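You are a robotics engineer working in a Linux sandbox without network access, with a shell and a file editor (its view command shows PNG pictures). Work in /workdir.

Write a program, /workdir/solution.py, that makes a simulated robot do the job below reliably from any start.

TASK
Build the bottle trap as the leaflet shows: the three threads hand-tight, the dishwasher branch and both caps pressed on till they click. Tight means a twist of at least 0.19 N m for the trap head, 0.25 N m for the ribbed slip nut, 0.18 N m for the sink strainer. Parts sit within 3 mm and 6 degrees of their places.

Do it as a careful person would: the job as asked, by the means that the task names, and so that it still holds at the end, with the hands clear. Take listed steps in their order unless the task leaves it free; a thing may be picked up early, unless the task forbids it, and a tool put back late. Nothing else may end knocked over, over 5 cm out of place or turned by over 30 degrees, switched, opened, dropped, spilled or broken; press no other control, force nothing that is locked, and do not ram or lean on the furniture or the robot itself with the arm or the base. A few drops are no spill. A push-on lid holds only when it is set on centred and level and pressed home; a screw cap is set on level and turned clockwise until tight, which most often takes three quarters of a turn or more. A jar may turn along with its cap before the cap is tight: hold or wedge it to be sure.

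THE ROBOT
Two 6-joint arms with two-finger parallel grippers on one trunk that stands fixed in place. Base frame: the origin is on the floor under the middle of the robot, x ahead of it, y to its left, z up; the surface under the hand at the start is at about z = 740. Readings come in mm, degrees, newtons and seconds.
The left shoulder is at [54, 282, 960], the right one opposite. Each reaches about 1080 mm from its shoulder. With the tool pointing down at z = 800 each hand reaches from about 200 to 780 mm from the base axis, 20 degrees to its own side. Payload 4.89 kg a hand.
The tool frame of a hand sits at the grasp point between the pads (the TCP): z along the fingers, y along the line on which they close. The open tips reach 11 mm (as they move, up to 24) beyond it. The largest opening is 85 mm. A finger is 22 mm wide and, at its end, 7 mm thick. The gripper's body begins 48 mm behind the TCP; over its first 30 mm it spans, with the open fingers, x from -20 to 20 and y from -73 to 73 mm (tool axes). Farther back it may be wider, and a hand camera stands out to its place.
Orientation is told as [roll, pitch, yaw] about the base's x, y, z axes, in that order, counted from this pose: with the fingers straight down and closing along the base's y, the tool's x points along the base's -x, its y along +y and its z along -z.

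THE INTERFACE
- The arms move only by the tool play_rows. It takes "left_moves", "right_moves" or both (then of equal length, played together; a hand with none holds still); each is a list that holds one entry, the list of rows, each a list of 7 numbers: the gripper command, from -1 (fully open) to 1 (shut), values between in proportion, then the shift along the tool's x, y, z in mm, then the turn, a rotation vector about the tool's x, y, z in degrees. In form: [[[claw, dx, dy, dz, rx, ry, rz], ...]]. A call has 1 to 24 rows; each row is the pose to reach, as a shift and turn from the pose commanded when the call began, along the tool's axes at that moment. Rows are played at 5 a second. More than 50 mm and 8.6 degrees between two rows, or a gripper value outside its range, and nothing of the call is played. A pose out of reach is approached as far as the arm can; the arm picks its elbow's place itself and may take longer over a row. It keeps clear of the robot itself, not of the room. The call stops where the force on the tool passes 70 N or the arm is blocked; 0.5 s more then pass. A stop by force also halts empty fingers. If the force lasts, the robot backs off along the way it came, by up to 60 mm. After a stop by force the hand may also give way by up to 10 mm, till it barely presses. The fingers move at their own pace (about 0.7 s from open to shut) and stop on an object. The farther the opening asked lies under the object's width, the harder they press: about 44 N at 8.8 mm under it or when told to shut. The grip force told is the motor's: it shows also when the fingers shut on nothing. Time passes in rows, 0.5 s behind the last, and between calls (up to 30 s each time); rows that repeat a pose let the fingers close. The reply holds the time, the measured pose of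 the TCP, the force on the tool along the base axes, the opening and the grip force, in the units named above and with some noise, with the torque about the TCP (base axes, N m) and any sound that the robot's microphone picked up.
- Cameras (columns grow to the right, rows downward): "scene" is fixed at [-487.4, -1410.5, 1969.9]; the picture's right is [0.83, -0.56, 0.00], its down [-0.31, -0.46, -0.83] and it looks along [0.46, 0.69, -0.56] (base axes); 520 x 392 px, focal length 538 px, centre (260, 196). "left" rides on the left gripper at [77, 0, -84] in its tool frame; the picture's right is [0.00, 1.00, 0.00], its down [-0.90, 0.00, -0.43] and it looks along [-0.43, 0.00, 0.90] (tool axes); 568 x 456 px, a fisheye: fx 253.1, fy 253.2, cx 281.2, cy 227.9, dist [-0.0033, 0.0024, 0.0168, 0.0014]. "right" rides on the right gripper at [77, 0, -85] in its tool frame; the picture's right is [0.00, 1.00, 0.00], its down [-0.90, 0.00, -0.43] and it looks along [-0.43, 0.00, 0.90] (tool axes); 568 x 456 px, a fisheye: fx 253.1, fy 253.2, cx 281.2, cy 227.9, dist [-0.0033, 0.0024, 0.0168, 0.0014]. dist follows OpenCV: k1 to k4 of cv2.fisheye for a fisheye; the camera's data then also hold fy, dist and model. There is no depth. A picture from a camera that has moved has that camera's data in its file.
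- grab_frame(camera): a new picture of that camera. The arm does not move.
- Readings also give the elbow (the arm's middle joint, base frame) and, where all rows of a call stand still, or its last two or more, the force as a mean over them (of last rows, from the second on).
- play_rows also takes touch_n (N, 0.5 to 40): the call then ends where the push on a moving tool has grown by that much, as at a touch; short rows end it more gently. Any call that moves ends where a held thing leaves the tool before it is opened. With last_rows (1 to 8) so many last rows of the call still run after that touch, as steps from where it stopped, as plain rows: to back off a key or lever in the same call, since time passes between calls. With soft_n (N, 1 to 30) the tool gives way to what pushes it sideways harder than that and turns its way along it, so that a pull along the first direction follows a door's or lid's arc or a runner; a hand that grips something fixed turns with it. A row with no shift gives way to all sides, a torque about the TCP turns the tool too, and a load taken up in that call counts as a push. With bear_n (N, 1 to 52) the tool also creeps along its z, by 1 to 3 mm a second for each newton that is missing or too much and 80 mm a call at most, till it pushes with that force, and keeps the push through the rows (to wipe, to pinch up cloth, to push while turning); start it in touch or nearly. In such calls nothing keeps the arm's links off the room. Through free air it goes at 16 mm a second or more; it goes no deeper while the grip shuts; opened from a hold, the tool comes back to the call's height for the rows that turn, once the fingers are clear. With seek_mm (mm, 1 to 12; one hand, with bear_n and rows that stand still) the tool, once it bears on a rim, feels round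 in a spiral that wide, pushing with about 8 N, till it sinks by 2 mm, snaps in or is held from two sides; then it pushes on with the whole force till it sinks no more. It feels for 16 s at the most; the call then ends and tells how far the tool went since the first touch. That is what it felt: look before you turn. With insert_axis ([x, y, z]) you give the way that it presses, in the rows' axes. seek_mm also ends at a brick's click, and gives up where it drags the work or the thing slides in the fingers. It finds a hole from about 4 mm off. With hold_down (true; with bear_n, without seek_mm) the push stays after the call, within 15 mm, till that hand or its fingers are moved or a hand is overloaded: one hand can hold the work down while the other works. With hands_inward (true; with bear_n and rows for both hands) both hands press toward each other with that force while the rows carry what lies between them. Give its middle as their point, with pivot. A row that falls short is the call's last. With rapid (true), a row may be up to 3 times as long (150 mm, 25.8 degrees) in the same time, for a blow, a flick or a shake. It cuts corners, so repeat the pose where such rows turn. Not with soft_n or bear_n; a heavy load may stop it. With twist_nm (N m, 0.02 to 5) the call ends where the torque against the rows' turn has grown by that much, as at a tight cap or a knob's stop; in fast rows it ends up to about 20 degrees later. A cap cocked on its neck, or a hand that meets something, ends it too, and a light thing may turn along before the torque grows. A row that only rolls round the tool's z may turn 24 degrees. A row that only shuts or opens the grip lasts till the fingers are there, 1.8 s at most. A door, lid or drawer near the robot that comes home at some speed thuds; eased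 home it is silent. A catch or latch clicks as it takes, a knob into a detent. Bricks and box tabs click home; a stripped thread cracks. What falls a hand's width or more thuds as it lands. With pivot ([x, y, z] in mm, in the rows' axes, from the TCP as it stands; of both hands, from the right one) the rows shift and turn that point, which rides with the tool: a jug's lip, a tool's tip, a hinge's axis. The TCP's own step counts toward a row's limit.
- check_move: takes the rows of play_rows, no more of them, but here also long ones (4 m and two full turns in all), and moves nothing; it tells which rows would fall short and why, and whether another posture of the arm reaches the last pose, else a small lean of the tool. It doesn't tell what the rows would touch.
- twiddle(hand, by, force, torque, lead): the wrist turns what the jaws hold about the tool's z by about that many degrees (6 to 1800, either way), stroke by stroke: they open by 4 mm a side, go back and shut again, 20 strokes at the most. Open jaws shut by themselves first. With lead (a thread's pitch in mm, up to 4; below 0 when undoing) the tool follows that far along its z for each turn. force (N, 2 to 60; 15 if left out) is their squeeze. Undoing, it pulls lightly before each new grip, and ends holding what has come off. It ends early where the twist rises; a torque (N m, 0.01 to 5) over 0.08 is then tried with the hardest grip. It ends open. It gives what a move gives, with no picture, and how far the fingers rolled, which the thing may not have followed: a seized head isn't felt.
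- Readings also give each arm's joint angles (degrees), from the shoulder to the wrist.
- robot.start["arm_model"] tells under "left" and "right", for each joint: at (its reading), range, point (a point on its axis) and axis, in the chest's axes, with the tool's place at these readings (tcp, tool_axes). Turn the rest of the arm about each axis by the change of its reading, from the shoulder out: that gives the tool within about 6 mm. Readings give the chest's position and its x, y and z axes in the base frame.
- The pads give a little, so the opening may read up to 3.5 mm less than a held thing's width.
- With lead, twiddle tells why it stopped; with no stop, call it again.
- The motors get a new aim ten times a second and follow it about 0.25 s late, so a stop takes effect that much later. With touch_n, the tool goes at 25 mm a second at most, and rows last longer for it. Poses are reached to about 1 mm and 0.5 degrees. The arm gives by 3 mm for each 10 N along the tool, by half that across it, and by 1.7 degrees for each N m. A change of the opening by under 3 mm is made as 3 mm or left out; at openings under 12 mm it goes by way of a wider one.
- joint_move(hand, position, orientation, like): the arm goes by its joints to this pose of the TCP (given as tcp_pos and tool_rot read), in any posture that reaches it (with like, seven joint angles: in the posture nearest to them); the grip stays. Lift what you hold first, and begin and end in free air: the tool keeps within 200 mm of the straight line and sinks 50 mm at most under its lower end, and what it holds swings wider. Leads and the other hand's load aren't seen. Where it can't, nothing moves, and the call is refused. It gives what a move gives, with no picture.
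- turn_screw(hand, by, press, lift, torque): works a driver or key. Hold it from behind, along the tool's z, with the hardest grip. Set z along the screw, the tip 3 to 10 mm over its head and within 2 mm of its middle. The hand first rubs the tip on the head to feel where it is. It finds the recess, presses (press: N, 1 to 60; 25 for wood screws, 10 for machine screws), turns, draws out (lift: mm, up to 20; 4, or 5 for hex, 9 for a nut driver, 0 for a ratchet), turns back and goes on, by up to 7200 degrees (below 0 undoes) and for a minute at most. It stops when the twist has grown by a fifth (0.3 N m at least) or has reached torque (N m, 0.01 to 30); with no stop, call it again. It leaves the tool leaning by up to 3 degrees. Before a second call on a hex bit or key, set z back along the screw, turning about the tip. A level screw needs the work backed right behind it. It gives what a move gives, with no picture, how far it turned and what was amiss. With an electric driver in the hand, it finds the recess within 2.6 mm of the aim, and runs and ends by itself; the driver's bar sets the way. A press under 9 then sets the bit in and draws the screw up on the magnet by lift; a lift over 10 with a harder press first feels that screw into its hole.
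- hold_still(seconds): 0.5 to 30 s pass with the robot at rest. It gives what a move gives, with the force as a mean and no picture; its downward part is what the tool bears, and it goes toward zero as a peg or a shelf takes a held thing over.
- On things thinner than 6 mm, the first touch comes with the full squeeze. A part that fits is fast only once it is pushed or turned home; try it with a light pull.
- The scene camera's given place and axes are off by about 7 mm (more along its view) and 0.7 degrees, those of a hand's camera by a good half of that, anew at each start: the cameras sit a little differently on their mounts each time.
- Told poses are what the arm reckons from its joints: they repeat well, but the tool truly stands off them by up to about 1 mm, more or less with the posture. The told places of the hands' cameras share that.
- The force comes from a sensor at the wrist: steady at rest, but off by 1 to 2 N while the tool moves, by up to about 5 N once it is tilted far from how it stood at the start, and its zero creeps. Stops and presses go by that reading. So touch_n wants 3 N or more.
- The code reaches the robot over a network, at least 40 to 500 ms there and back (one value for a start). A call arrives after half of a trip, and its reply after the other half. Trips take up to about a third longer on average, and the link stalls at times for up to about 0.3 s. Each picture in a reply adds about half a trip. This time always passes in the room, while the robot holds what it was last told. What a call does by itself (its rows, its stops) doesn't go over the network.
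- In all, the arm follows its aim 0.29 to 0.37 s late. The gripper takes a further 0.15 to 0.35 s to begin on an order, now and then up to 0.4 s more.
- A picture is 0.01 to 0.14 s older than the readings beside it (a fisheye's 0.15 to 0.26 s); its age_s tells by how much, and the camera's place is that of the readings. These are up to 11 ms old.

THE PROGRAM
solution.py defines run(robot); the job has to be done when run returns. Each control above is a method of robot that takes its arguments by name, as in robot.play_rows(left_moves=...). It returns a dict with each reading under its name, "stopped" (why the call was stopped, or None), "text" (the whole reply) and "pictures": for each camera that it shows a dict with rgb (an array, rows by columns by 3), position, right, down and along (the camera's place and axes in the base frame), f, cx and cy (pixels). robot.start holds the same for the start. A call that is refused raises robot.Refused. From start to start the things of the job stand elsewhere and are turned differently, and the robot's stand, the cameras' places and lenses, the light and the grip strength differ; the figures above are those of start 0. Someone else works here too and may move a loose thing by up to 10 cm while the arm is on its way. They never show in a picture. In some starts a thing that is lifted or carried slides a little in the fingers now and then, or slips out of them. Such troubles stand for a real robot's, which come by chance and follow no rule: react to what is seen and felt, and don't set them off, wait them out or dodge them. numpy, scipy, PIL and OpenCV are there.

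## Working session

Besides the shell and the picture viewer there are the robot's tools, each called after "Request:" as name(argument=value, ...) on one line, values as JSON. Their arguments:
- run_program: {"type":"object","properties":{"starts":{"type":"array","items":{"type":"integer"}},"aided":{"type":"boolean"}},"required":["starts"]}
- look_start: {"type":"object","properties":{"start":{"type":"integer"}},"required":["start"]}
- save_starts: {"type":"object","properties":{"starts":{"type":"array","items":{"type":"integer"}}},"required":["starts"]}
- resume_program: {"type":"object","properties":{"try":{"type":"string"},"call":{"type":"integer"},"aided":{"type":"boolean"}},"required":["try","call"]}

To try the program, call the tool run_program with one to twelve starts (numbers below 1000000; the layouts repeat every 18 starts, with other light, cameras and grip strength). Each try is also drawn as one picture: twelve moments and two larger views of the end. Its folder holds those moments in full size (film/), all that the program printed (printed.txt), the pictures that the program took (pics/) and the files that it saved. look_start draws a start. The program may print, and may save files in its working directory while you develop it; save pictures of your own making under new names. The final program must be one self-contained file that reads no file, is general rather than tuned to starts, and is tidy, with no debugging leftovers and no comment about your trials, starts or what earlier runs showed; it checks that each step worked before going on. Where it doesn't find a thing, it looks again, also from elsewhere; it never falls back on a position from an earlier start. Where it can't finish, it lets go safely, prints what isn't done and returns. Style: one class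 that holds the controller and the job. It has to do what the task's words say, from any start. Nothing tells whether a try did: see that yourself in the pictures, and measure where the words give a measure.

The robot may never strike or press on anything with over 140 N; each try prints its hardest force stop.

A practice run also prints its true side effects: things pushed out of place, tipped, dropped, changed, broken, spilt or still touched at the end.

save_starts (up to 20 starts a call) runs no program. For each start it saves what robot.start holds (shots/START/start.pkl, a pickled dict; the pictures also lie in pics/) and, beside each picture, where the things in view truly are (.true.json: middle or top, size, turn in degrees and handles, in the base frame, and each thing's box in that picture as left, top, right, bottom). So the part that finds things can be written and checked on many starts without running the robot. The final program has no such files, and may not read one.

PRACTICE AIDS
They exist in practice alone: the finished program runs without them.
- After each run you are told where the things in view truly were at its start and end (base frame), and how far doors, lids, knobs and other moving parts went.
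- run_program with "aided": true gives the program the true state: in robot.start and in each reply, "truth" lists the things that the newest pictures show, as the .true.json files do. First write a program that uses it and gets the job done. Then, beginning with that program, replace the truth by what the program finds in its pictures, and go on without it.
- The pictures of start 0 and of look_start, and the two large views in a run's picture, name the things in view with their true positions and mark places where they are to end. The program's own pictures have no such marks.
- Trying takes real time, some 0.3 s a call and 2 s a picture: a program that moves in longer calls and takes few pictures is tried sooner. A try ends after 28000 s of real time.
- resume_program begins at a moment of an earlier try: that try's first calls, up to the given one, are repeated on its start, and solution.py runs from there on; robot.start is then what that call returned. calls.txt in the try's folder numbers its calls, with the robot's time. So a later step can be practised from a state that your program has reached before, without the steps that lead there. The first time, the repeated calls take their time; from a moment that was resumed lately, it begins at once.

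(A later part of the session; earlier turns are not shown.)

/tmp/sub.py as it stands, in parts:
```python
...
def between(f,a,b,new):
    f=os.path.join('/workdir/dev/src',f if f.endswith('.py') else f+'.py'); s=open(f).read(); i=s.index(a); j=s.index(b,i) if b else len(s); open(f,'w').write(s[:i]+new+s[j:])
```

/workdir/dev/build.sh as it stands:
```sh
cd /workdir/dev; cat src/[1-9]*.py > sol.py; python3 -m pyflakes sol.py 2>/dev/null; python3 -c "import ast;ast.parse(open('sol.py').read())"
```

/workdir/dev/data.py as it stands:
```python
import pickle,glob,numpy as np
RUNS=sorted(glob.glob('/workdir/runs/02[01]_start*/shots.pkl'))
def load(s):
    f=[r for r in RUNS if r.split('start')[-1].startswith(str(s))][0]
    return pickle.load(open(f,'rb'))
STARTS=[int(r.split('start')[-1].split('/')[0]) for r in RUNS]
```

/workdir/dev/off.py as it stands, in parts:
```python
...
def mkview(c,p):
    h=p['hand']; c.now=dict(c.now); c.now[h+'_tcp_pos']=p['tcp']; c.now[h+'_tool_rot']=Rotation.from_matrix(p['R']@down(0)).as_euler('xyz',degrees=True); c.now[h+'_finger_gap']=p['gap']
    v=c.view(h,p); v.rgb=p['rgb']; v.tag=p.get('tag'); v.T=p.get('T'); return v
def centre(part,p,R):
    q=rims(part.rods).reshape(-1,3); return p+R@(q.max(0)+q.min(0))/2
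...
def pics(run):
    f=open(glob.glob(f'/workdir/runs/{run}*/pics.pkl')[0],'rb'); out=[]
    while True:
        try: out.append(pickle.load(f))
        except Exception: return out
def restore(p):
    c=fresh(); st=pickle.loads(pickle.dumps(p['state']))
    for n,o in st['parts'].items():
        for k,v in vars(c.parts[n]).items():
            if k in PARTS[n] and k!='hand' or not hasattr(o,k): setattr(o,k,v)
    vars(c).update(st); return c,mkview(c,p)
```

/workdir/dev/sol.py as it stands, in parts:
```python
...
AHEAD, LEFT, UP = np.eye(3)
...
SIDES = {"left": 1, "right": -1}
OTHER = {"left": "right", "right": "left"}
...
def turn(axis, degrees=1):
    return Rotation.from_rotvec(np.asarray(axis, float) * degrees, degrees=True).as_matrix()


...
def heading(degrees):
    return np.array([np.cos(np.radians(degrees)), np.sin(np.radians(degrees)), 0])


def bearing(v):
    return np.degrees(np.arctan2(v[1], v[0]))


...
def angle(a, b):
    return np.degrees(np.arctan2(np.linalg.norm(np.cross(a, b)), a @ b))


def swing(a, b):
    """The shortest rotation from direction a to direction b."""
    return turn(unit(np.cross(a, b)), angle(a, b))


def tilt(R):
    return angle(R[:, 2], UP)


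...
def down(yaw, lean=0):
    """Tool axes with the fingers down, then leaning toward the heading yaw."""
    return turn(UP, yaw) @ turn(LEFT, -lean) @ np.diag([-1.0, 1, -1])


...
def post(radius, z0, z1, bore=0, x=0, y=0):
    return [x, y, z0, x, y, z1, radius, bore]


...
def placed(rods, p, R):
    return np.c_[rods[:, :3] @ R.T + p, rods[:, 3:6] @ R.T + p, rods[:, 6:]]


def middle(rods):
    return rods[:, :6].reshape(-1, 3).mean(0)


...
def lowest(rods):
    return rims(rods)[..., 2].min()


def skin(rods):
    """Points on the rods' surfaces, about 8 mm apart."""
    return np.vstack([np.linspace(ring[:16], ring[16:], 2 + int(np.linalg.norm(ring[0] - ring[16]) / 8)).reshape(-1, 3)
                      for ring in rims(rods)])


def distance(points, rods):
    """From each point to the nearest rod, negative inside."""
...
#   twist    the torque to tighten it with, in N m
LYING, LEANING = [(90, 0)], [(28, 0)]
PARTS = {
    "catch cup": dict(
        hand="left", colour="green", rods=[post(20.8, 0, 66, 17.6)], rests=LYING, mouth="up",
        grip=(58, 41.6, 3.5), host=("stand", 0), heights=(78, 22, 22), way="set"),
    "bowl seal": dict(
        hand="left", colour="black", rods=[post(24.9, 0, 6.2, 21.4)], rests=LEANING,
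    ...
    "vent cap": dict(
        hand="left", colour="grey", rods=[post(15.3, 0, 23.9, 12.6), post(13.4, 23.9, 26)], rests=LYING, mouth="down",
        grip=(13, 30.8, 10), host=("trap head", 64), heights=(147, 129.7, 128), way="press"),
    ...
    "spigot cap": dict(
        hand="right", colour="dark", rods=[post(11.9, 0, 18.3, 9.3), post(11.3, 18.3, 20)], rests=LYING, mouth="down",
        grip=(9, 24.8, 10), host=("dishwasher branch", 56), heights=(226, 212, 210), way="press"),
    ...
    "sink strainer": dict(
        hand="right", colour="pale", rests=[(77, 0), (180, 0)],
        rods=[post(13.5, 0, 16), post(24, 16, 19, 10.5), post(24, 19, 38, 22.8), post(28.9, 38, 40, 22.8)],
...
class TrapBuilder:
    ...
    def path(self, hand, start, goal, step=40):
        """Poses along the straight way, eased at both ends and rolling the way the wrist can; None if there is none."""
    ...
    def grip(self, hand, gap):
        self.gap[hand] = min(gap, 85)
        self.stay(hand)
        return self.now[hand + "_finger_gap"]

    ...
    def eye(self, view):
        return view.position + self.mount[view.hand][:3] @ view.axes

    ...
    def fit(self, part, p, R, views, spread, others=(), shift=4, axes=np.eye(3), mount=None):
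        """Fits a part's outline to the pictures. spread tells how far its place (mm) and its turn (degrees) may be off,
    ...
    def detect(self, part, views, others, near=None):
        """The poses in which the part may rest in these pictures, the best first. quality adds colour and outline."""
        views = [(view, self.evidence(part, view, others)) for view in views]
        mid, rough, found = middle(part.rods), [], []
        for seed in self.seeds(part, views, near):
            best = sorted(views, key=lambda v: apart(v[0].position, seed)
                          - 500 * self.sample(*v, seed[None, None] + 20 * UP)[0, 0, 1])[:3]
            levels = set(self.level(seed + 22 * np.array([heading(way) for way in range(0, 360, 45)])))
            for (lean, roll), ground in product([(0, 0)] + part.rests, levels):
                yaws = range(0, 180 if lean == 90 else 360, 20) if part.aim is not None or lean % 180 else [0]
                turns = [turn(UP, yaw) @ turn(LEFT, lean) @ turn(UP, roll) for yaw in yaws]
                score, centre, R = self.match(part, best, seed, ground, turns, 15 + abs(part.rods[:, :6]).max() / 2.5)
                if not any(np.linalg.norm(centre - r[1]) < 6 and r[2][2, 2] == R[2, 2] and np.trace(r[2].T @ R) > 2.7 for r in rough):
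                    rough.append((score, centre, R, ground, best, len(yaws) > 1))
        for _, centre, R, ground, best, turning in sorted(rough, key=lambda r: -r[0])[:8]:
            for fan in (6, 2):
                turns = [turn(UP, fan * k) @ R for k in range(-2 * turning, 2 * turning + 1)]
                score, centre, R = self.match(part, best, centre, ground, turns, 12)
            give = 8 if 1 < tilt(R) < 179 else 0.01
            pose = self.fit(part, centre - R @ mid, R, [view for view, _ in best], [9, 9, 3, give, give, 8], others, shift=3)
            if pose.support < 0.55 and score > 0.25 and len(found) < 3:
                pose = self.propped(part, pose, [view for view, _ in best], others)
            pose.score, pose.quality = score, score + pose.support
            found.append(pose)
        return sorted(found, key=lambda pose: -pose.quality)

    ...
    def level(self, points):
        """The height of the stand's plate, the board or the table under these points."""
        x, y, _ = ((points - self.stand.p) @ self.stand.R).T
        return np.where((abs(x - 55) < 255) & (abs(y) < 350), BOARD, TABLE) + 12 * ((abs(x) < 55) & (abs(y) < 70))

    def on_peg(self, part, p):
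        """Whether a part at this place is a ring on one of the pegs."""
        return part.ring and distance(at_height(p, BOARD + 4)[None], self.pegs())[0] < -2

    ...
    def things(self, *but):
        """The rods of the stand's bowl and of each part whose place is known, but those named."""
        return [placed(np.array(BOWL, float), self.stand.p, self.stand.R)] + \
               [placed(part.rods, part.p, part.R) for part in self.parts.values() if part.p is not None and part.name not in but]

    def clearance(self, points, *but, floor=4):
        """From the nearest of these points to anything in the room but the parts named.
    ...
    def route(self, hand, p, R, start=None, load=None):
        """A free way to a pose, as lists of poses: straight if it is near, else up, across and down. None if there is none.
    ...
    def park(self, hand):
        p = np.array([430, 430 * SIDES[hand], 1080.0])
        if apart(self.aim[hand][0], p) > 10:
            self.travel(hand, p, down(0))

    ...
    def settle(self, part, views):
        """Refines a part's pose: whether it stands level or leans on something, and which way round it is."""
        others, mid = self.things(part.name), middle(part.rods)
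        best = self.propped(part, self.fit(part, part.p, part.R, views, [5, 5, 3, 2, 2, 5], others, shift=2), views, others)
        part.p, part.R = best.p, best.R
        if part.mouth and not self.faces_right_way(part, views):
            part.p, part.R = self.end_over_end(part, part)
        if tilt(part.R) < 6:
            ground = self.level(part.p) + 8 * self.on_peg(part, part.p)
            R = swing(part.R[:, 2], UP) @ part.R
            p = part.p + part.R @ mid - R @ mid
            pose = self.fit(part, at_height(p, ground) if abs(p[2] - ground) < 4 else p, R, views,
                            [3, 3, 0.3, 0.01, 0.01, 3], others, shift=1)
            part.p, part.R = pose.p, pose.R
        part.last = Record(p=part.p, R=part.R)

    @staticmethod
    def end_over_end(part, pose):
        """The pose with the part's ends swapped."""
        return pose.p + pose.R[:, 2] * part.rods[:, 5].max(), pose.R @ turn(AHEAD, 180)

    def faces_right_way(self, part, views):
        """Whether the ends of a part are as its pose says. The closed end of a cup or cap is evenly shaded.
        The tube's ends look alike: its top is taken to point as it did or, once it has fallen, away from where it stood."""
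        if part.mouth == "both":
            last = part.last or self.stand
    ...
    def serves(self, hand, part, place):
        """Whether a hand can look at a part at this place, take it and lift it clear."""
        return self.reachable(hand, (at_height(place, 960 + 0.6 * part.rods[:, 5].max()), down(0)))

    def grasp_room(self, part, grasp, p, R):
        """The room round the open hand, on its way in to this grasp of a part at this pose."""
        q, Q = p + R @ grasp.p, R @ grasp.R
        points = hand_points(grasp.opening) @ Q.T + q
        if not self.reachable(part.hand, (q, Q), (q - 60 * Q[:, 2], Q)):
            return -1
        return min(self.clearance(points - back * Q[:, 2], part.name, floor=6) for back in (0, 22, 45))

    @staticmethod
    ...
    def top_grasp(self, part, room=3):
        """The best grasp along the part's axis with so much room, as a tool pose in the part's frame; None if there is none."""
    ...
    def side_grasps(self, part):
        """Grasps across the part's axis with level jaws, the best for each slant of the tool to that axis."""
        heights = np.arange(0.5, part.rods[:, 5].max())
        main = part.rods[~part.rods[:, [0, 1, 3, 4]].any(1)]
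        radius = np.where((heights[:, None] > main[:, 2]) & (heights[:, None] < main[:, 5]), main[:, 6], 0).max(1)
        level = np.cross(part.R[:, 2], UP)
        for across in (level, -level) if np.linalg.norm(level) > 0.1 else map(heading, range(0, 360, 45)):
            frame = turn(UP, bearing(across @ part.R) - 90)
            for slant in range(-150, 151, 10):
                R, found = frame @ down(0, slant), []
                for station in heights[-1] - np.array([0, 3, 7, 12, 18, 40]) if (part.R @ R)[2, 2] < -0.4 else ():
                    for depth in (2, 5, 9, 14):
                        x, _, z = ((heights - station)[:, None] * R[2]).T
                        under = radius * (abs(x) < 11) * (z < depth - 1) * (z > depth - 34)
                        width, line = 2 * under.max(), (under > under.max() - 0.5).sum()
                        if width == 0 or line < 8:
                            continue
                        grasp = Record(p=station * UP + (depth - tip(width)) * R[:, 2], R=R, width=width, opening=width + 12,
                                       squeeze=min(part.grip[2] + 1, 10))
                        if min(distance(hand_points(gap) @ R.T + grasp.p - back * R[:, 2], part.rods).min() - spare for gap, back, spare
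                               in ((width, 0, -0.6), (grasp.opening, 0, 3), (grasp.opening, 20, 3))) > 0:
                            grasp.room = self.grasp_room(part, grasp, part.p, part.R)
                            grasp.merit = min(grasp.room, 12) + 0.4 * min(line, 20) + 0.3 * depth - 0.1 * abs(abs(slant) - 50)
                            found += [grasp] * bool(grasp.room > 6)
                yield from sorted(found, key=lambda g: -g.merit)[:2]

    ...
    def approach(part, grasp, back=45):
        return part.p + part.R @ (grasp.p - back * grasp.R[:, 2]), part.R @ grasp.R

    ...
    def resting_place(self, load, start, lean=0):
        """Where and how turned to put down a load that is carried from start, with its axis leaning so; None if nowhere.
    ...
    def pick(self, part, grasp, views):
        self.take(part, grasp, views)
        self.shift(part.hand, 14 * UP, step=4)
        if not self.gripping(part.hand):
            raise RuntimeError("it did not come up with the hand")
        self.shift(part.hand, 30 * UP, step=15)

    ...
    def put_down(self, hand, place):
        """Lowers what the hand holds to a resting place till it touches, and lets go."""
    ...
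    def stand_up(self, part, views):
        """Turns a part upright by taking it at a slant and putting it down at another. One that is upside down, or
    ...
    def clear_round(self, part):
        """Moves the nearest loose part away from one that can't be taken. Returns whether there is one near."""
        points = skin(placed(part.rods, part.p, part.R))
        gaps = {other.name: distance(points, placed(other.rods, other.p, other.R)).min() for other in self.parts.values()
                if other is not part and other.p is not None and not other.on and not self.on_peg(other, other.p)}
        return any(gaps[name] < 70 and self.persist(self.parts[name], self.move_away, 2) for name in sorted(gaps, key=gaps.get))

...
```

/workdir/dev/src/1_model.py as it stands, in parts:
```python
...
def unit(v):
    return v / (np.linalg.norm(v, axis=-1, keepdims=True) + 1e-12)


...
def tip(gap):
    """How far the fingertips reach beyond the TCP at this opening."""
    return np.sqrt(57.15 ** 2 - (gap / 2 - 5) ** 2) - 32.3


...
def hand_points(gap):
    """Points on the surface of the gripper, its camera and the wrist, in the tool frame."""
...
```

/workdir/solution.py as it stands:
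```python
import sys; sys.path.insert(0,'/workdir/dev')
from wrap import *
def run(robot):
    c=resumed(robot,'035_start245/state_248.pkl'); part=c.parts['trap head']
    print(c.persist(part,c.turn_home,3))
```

View /tmp/a.png

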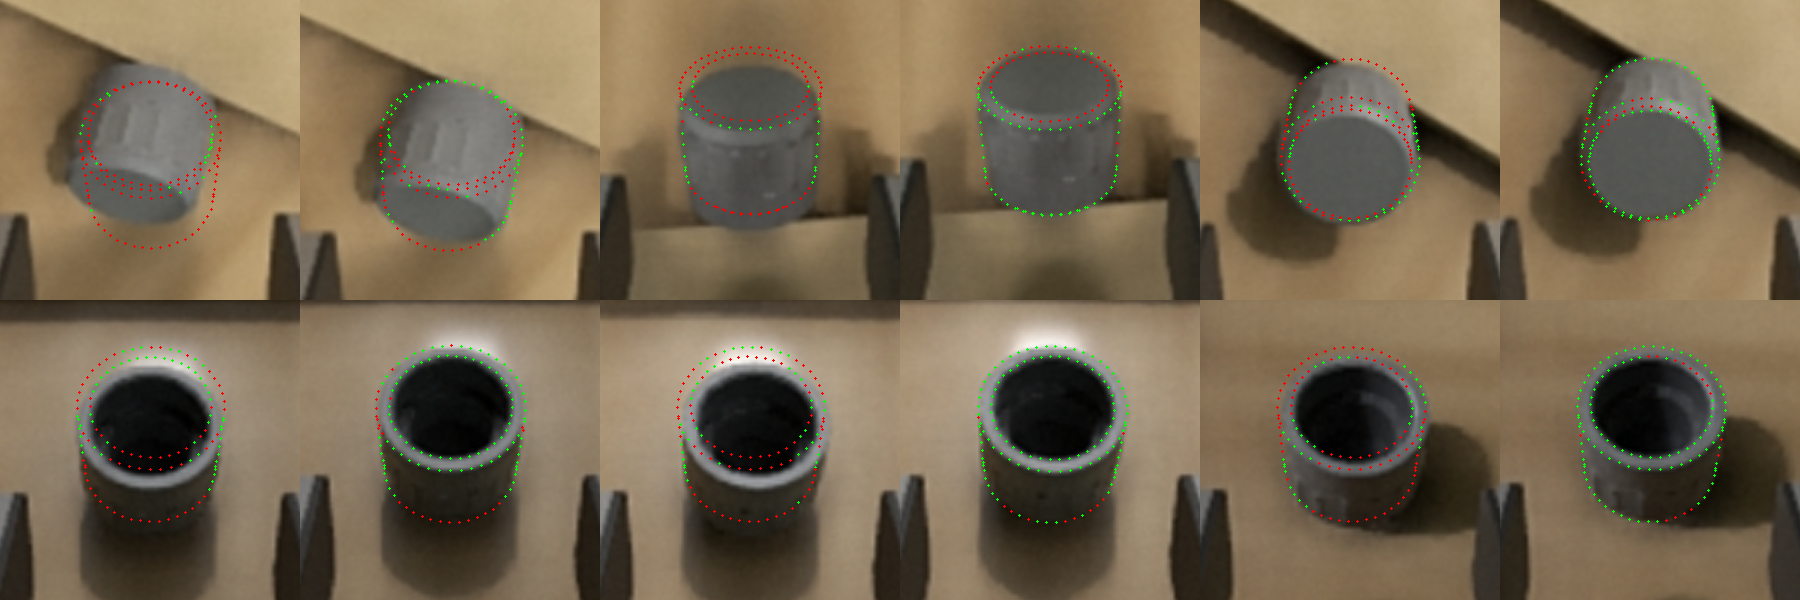

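```bash
cd /workdir && cat > /tmp/e.py <<'E'
import sys; sys.path.insert(0,'/tmp'); from sub import *
sub('4_vision','''            for (lean, roll), ground in product([(0, 0)] + part.rests, levels):
''','''            rests = list(product([(0, 0)] + part.rests, levels))
            if len(levels) > 1 and len(part.rods) < 3 and not part.ring:
                rests.append((LEANING[0], min(levels)))
            for (lean, roll), ground in rests:
''')
between('6_find','            part.p, part.R = self.end_over_end(part, part)','        part.last = Record(p=part.p, R=part.R)','''            pose = self.fit(part, *self.end_over_end(part, part), views, [3, 3, 3, 4, 4, 4], others, shift=2)
            part.p, part.R = pose.p, pose.R
        if not 6 < tilt(part.R) < 174:
            R = swing(part.R[:, 2], np.sign(part.R[2, 2]) * UP) @ part.R
            p = part.p + part.R @ mid - R @ mid
            gap = lowest(placed(part.rods, p, R)) - self.level(p) - 8 * self.on_peg(part, p)
            pose = self.fit(part, p - gap * (abs(gap) < 4.5) * UP, R, views, [3, 3, 0.3, 0.01, 0.01, 3], others, shift=1)
            part.p, part.R = pose.p, pose.R
''')
E
python /tmp/e.py; sh dev/build.sh; cat > /tmp/t8.py <<'E'
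import sys; sys.path.insert(0,"/workdir/dev")
from off import *
for run in ('035_start269','035_start251','030_start233','030_start223'):
    P=pics(run); K=[i for i,p in enumerate(P) if p['tag']=='vent cap' and p['where'][-1]=='look_at' and P[i-1]['where'][-1]!='look_at' or p['tag']=='vent cap' and P[i-1]['tag']!='vent cap']
    for k in K[:3]:
        if 'locate' not in P[k]['where']: continue
        c,v=restore(P[k]); v2=mkview(c,P[k+1]); part=c.parts['vent cap']; T=P[k]['T']['vent cap']
        t=time.time(); found=c.detect(part,[v,v2],c.things(part.name),near=part.p+part.R@middle(part.rods)); o=found[0]
        part.p,part.R=o.p,o.R; c.outlook=lambda *a:None; c.settle(part,[v,v2])
        print(run,k,T['tilt'],[(round(tilt(o.R)),round(o.score,2),round(o.support,2)) for o in found[:3]],'->',round(tilt(part.R)),np.round(centre(part,part.p,part.R)-T['centre'],1),round(time.time()-t,1))
E
OMP_NUM_THREADS=1 python /tmp/t8.py | sed 's/np.float[0-9]*//g'
```

```text
035_start269 44 27 [(27, (0.73), (0.69)), (91, (0.57), (0.34)), (92, (0.6), (0.29))] -> 27 [-0.4  0.4  2.1] 1.1
035_start269 52 27 [(27, (0.71), (0.71)), (27, (0.71), (0.71)), (103, (0.62), (0.36))] -> 27 [-0.3  0.5  2.1] 1.1
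035_start269 57 27 [(27, (0.8), (0.65)), (21, (0.66), (0.53)), (94, (0.63), (0.32))] -> 27 [-0.5  0.4  2.2] 1.4
035_start251 44 27 [(27, (0.76), (0.74)), (27, (0.74), (0.75)), (122, (0.64), (0.44))] -> 27 [-0.3  0.9  1.9] 1.1
035_start251 47 90 [(89, (0.75), (0.73)), (0, (0.58), (0.26))] -> 94 [ 0.1 -0.4  1.3] 0.3
035_start251 52 0 [(0, (0.74), (0.8)), (91, (0.74), (0.31)), (91, (0.2), (0.06))] -> 0 [0.3 0.5 0.7] 0.5
030_start233 47 27 [(27, (0.84), (0.65)), (112, (0.64), (0.42)), (94, (0.57), (0.33))] -> 27 [0.3 0.3 1.7] 1.0
030_start233 52 90 [(89, (0.76), (0.66)), (89, (0.75), (0.65)), (0, (0.63), (0.2))] -> 94 [ 0.2 -0.5  1.7] 0.4
030_start233 57 0 [(0, (0.75), (0.78)), (92, (0.76), (0.32)), (90, (0.16), (0.08))] -> 0 [0.3 1.3 0.8] 0.5
030_start223 41 180 [(0, (0.61), (0.72)), (90, (0.63), (0.35))] -> 180 [ 0.4 -0.5  0.6] 0.4
030_start223 44 180 [(0, (0.63), (0.51)), (91, (0.67), (0.31)), (90, (0.67), (0.29))] -> 180 [ 0.2 -0.8  0.8] 0.4
030_start223 47 180 [(0, (0.64), (0.49)), (90, (0.67), (0.32))] -> 180 [ 0.3 -0.7  0.7] 0.4
```

```bash
cd /workdir && python - <<'E'
import sys; sys.path.insert(0,'/tmp'); from sub import *
sub('2_parts','LYING, LEANING = [(90, 0)], [(28, 0)]','LYING, LEANING, UPTURNED = [(90, 0)], [(28, 0)], [(180, 0)]')
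sub('2_parts','post(13.4, 23.9, 26)], rests=LYING,','post(13.4, 23.9, 26)], rests=LYING + UPTURNED,')
sub('2_parts','post(11.3, 18.3, 20)], rests=LYING,','post(11.3, 18.3, 20)], rests=LYING + UPTURNED,')
sub('2_parts','rests=[(77, 0), (180, 0)]','rests=[(77, 0)] + UPTURNED')
E
sh dev/build.sh; cat > /tmp/t9.py <<'E'
import sys; sys.path.insert(0,"/workdir/dev")
from off import *
import os
for d in sorted(glob.glob('/workdir/runs/03[05]_*')):
    P=pics(os.path.basename(d)); last={}; out=[]; touched=set()
    for p in P:
        if p['where'][-1]=='take': touched.add(p['tag'])
        for n,t in p['T'].items():
            if 'centre' not in t: continue
            if n in last and n not in touched and np.linalg.norm(np.subtract(t['centre'],last[n]['centre']))>8: out.append((n,p['n'],p['tag'],np.subtract(t['centre'],last[n]['centre']).tolist(),last[n].get('yaw'),t.get('yaw')))
            last[n]=t
    print(d[-12:],out)
E
python /tmp/t9.py
```

```text
030_start216 []
030_start217 []
030_start220 []
030_start221 [('catch cup', 55, 'catch cup', [61.0, 24.0, 0.0], 162.0, 163.0)]
030_start222 []
030_start223 []
030_start224 []
030_start225 []
030_start226 []
030_start229 []
030_start232 []
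030_start233 []
035_start234 []
035_start242 [('trap head', 178, 'vent float', [-14.0, -20.0, 14.0], 138.0, 120.0), ('trap head', 194, 'vent float', [44.0, -250.0, 104.0], 120.0, -90.0), ('trap head', 242, 'vent float', [0.0, 41.0, -36.0], -90.0, -90.0)]
035_start243 []
035_start245 []
035_start248 [('catch cup', 55, 'catch cup', [11.0, 79.0, 0.0], 156.0, 158.0)]
035_start249 []
035_start251 []
035_start260 [('trap head', 186, 'vent float', [-14.0, -20.0, 14.0], 138.0, 120.0), ('trap head', 201, 'vent float', [44.0, -249.0, 103.0], 120.0, -90.0), ('trap head', 248, 'vent float', [0.0, 40.0, -35.0], -90.0, -90.0)]
035_start261 []
035_start269 []
```

```bash
cd /workdir && cat > /tmp/mc.py <<'E'
import sys; sys.path.insert(0,"/workdir/dev")
from off import *
run=sys.argv[1]; P=pics(run); rng=np.random.default_rng(int(sys.argv[2])); N=int(sys.argv[3])
for name in PARTS:
    if PARTS[name]['rests'] is LEANING: continue
    p=[p for p in P if p['tag']==name][0]; res=[]
    for i in range(N):
        c,v=restore(p); part=c.parts[name]
        for h in SIDES: c.aim[h]=(np.array([500,200*SIDES[h],1080.]),down(0))
        while True:
            lean,roll=([(0,0)]+part.rests*3)[rng.integers(1+3*len(part.rests))]
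            R=turn(UP,rng.uniform(0,360))@turn(LEFT,lean)@turn(UP,roll); m=c.stand.p+heading(rng.uniform(0,360))*rng.uniform(50,190)
            rods=placed(part.rods,m-R@middle(part.rods),R); pts=skin(rods); lv=c.level(pts)
            dz=(lv-pts[:,2]).max(); q=m-R@middle(part.rods)+dz*UP
            if abs(lowest(placed(part.rods,q,R))-c.level(m))<2 and c.clearance(pts+dz*UP,name,floor=99)>0: break
        part.p,part.R=q,R; part.hand=part.fitter if c.serves(part.fitter,part,q) else OTHER[part.fitter]
        c.pick=lambda *a:None; c.put_down=lambda *a:None
        t=time.time(); ok=bool(tilt(R)<40 and c.top_grasp(part)) or c.stand_up(part,[])
        near=min([distance(skin(placed(part.rods,q,R)),placed(o.rods,o.p,o.R)).min() for o in c.parts.values() if o is not part and o.p is not None and not o.on and not c.on_peg(o,o.p)]+[999])
        res.append(ok)
        if not ok: print('   ',name,np.round(m-c.stand.p)[:2],lean,'axis',round(bearing(R[:,2])),'near',round(near),flush=True)
    print(name,sum(res),'/',N,flush=True)
E
export OMP_NUM_THREADS=1; (timeout 550 python /tmp/mc.py 035_start248 1 8 > /tmp/m1.txt 2>&1 &) ; timeout 550 python /tmp/mc.py 035_start243 2 8 > /tmp/m2.txt 2>&1; sleep 15; cat /tmp/m1.txt /tmp/m2.txt
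```

```text
catch cup 8 / 8
    trap head [-47. 162.] 96 axis 145 near 3
    trap head [ -15. -133.] 113 axis -50 near 52
    trap head [-11.  68.] 96 axis -102 near 47
    trap head [74. 68.] 113 axis 8 near 112
trap head 4 / 8
    vent float [-70. -51.] 90 axis 34 near 26
    vent float [-43. -34.] 90 axis -126 near 56
    vent float [70. 40.] 90 axis 7 near 189
    vent float [ 71. -63.] 90 axis 167 near 130
    vent float [ 27. -52.] 90 axis 8 near 119
    vent float [  2. -97.] 90 axis -13 near 100
vent float 2 / 8
    vent cap [ -92. -100.] 180 axis 33 near 13
vent cap 7 / 8
dip tube 8 / 8
    ribbed slip nut [-160.   28.] 90 axis 151 near 10
    ribbed slip nut [ 89. 154.] 90 axis 80 near 207
ribbed slip nut 6 / 8
    dishwasher branch [  12. -149.] 86 axis -13 near 26
    dishwasher branch [-18. 137.] 86 axis -70 near 80
    dishwasher branch [ -5. 154.] 86 axis 113 near 102
dishwasher branch 5 / 8
spigot cap 8 / 8
sink strainer 8 / 8
strainer insert 8 / 8
    catch cup [-142.  -95.] 90 axis -174 near 63
    catch cup [14. 63.] 90 axis -172 near 39
catch cup 6 / 8
    trap head [ 56. 122.] 113 axis 62 near 82
trap head 7 / 8
    vent float [-64. -78.] 90 axis 88 near 59
    vent float [ -61. -164.] 90 axis -134 near 7
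    vent float [ -38. -149.] 0 axis 0 near 1
    vent float [-107. -149.] 90 axis 106 near 43
vent float 4 / 8
    vent cap [ -14. -173.] 90 axis -31 near 6
    vent cap [-74.  12.] 90 axis 69 near 137
vent cap 6 / 8
    dip tube [-90. -65.] 90 axis 88 near 22
dip tube 7 / 8
    ribbed slip nut [-40. -95.] 90 axis -67 near 32
ribbed slip nut 7 / 8
    dishwasher branch [ 11. -56.] 0 axis 0 near 28
    dishwasher branch [ 63. 146.] 86 axis 47 near 223
    dishwasher branch [-65. 160.] 86 axis 168 near 252
    dishwasher branch [ 29. 160.] 86 axis 73 near 226
    dishwasher branch [ -12. -138.] 86 axis -4 near 24
    dishwasher branch [ 63. 116.] 86 axis 85 near 190
dishwasher branch 2 / 8
    spigot cap [ 92. -53.] 180 axis 88 near 58
    spigot cap [-86. 169.] 180 axis -172 near 298
    spigot cap [-185.  -43.] 180 axis 37 near 214
    spigot cap [91. 31.] 90 axis 71 near 133
    spigot cap [-127.   52.] 180 axis -43 near 222
    spigot cap [-16. 115.] 180 axis 93 near 224
spigot cap 2 / 8
    sink strainer [-54.  57.] 0 axis 0 near 237
sink strainer 7 / 8
    strainer insert [91. 63.] 115 axis -10 near 999
    strainer insert [39. 58.] 115 axis 27 near 999
strainer insert 6 / 8
```

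```bash
cd /workdir && sed -n '/^def down/,/^$/p;/^def skin/,/^$/p' dev/src/1_model.py; cat > /tmp/e.py <<'E'
import sys; sys.path.insert(0,'/tmp'); from sub import *
sub('7_grasp','''    def grasp_room(self, part, grasp, p, R):
        """The room round the open hand, on its way in to this grasp of a part at this pose."""''','''    def grasp_room(self, part, grasp, p, R, floor=6):
        """The room round the open hand, on its way in to this grasp of a part at this pose."""''')
sub('7_grasp','part.name, floor=6) for back in (0, 22, 45))\n','''part.name, floor=floor) for back in (0, 22, 45))

    @staticmethod
    def encloses(part, grasp):
        """Whether the open hand gets round the part, and only its pads touch it as they shut."""
        return all(distance(hand_points(gap) @ grasp.R.T + grasp.p - back * grasp.R[:, 2], part.rods).min() > spare
                   for gap, back, spare in ((grasp.width, 0, -0.6), (grasp.opening, 0, 3), (grasp.opening, 20, 3)))
''')
between('7_grasp','                        if min(distance(hand_points(gap) @ R.T','                            grasp.room = self.grasp_room(part, grasp, part.p, part.R)\n                            grasp.merit = min(grasp.room, 12) + 0.4','''                        if self.encloses(part, grasp):
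''')
sub('7_grasp','''    @staticmethod
    def load(part, grasp):''','''    def loose_grasps(self, part):
        """Grasps with level jaws by which a part can be carried off as it lies: across one of its rods, or by its ends."""
        length, holds = part.rods[:, 5].max(), []
        if length < 70 and abs(part.R[2, 2]) < 0.2:
            holds += [(part.p + part.R[:, 2] * length / 2, bearing(part.R[:, 2]) + yaw, length) for yaw in (90, 270)]
        for rod in placed(part.rods, part.p, part.R):
            axis = rod[3:6] - rod[:3]
            yaws = range(0, 360, 30) if abs(unit(axis)[2]) > 0.8 else (bearing(axis), bearing(-axis))
            holds += [(rod[:3] + share * axis, yaw, 2 * rod[6]) for share in (0.15, 0.5, 0.85) for yaw in yaws if axis @ axis > 60]
        for (point, yaw, width), lean, dip in product(holds, range(-60, 61, 20), (4.5, 9)):
            R = down(yaw, lean)
            p = point - dip * UP - R @ [-11 * np.sign(R[2, 0].round(2)), 0, tip(width)]
            grasp = Record(p=(p - part.p) @ part.R, R=part.R.T @ R, width=width, opening=width + 10, squeeze=part.grip[2])
            if self.encloses(part, grasp):
                grasp.room = self.grasp_room(part, grasp, part.p, part.R, floor=12)
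                off_centre = np.linalg.norm(point - part.p - part.R @ middle(part.rods))
                grasp.merit = min(grasp.room, 12) + 0.5 * dip + 0.1 * width - 0.1 * off_centre - 0.05 * abs(lean)
                if grasp.room > 4 and self.grasp_room(part, grasp, part.p, part.R) > 6 - 2 * (grasp.room < 6):
                    yield grasp

    @staticmethod
    def load(part, grasp):''')
E
echo
```

```text
def down(yaw, lean=0):
    """Tool axes with the fingers down, then leaning toward the heading yaw."""
    return turn(UP, yaw) @ turn(LEFT, -lean) @ np.diag([-1.0, 1, -1])

def skin(rods):
    """Points on the rods' surfaces, about 8 mm apart."""
    return np.vstack([np.linspace(ring[:16], ring[16:], 2 + int(np.linalg.norm(ring[0] - ring[16]) / 8)).reshape(-1, 3)
                      for ring in rims(rods)])
```

```bash
cd /workdir && python - <<'E'
s=open('/tmp/e.py').read()
s=s.replace("part.p, part.R, floor=12)","part.p, part.R, floor=3.5)").replace("min(grasp.room, 12) + 0.5 * dip","min(grasp.room, 8) + 0.6 * dip").replace(" and self.grasp_room(part, grasp, part.p, part.R) > 6 - 2 * (grasp.room < 6):",":")
s+='''
between('7_grasp','    def resting_place(','        for rank, spot in enumerate',\'\'\'    def resting_place(self, load, start, attitude=np.eye(3)):
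        """Where and how turned to put down a load that is carried from start, leaning as in this attitude; None if nowhere.
        A part that is laid on its side is best taken again if its top points to the robot."""
        part, places = load.part, []
        grasp, outside = Record(p=-load.R.T @ load.p, R=load.R.T, opening=load.grasp.opening), skin(part.rods)
\'\'\')
sub('7_grasp',"R = turn(UP, yaw) @ turn(jaws, lean * np.sign(np.cross(grasp.R[:, 2], jaws) @ UP + 1e-9))","R = turn(UP, yaw) @ attitude")
sub('7_grasp',"5 * (lean > 45) * (1 + R[0, 2])","5 * (tilt(R) > 45) * (1 + R[0, 2])")
between('7_grasp','    def stand_up(','    def clear_round(',\'\'\'    def relocate(self, part, views, options):
        """Moves a part to a free spot by the best of these options, each a grasp and the attitude to put it down in.
        Returns whether there was room for any."""
        plans = []
        for grasp, attitude in sorted(options, key=lambda option: -option[0].merit)[:20]:
            if len(plans) < 3 and self.route(part.hand, *self.approach(part, grasp)):
                p, R = self.approach(part, grasp, 0)
                place = self.resting_place(self.load(part, grasp), (p + 44 * UP, R), attitude)
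                plans += [(grasp, place)] * bool(place)
        if plans:
            grasp, place = max(plans, key=lambda plan: plan[0].merit + plan[1].merit)
            self.pick(part, grasp, views)
            self.put_down(part.hand, place)
        return bool(plans)

    def stand_up(self, part, views):
        """Turns a part upright by taking it at a slant and putting it down at another. One that is upside down is first
        laid on its side."""
        grasps, steepest = list(self.side_grasps(part)), min(55 + 0.6 * part.rods[:, 5].max(), 92)
        return any(self.relocate(part, views, [(g, turn(g.R[:, 1], lean * np.sign(np.cross(g.R[:, 2], g.R[:, 1]) @ UP + 1e-9)))
                                               for g in grasps if abs(angle(g.R[:, 2], -UP) - lean) < steepest])
                   for lean in ((90,) if tilt(part.R) > 135 else (0, 10)))

    def carry_off(self, part, views):
        return self.relocate(part, views, [(grasp, part.R) for grasp in self.loose_grasps(part)])

    def shift_about(self, part, views):
        """Gets a part that can't be taken from above into a better pose or place, with either hand."""
        for way, part.hand in product((self.stand_up, self.carry_off), (part.hand, OTHER[part.hand])):
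            self.park(OTHER[part.hand])
            if way(part, views):
                return True
        return False

\'\'\')
sub('7_grasp',"if self.stand_up(part, views) or make_room","if self.shift_about(part, views) or make_room")
'''
open('/tmp/e.py','w').write(s)
E
python /tmp/e.py; sh dev/build.sh; sed -i 's/or c.stand_up(part,\[\])/or c.shift_about(part,[])/; s/c.pick=lambda \*a:None;/c.pick=lambda *a:None; c.park=lambda *a:None;/; s/res.append(ok)/res.append(ok); tm=max(globals().get("tm",0),time.time()-t)/; s/N,flush=True)$/N,round(tm),flush=True); tm=0/' /tmp/mc.py; export OMP_NUM_THREADS=1; (timeout 570 python /tmp/mc.py 035_start248 1 8 > /tmp/m1.txt 2>&1 &) ; timeout 570 python /tmp/mc.py 035_start243 2 8 > /tmp/m2.txt 2>&1; sleep 5; cat /tmp/m1.txt /tmp/m2.txt
```

```text
catch cup 8 / 8 11
trap head 8 / 8 3
    vent float [-70. -51.] 90 axis 34 near 26
    vent float [70. 40.] 90 axis 7 near 189
    vent float [ 71. -63.] 90 axis 167 near 130
vent float 5 / 8 6
vent cap 8 / 8 13
dip tube 8 / 8 4
ribbed slip nut 8 / 8 9
dishwasher branch 8 / 8 2
spigot cap 8 / 8 18
    sink strainer [10. 62.] 77 axis -179 near 98
    sink strainer [-66. -75.] 77 axis 108 near 9
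sink strainer 6 / 8 2
strainer insert 8 / 8 5
catch cup 8 / 8 7
trap head 8 / 8 2
    vent float [ -61. -164.] 90 axis -134 near 7
    vent float [ -38. -149.] 0 axis 0 near 1
vent float 6 / 8 17
    vent cap [ -14. -173.] 90 axis -31 near 6
vent cap 7 / 8 8
dip tube 8 / 8 6
ribbed slip nut 8 / 8 7
    dishwasher branch [ 11. -56.] 0 axis 0 near 28
dishwasher branch 7 / 8 3
    spigot cap [ 92. -53.] 180 axis 88 near 58
    spigot cap [91. 31.] 90 axis 71 near 133
spigot cap 6 / 8 21
    sink strainer [-54.  57.] 0 axis 0 near 237
sink strainer 7 / 8 3
    strainer insert [91. 63.] 115 axis -10 near 999
    strainer insert [39. 58.] 115 axis 27 near 999
strainer insert 6 / 8 9
```

```bash
cd /workdir && sh dev/build.sh && cp dev/sol.py dev/sol_v3.py && cp dev/sol.py solution.py && python -c "import solution" && wc -l solution.py && (python -m pyflakes solution.py 2>&1 | head); awk 'length>130' solution.py | wc -l
```

```text
1567 solution.py
python3.13: No module named pyflakes
3
```

```bash
cd /workdir && cmp solution.py dev/sol.py && wc -l solution.py && ls runs | tail -3
```

```text
1567 solution.py
035_start269
036_start245
037_start245
```

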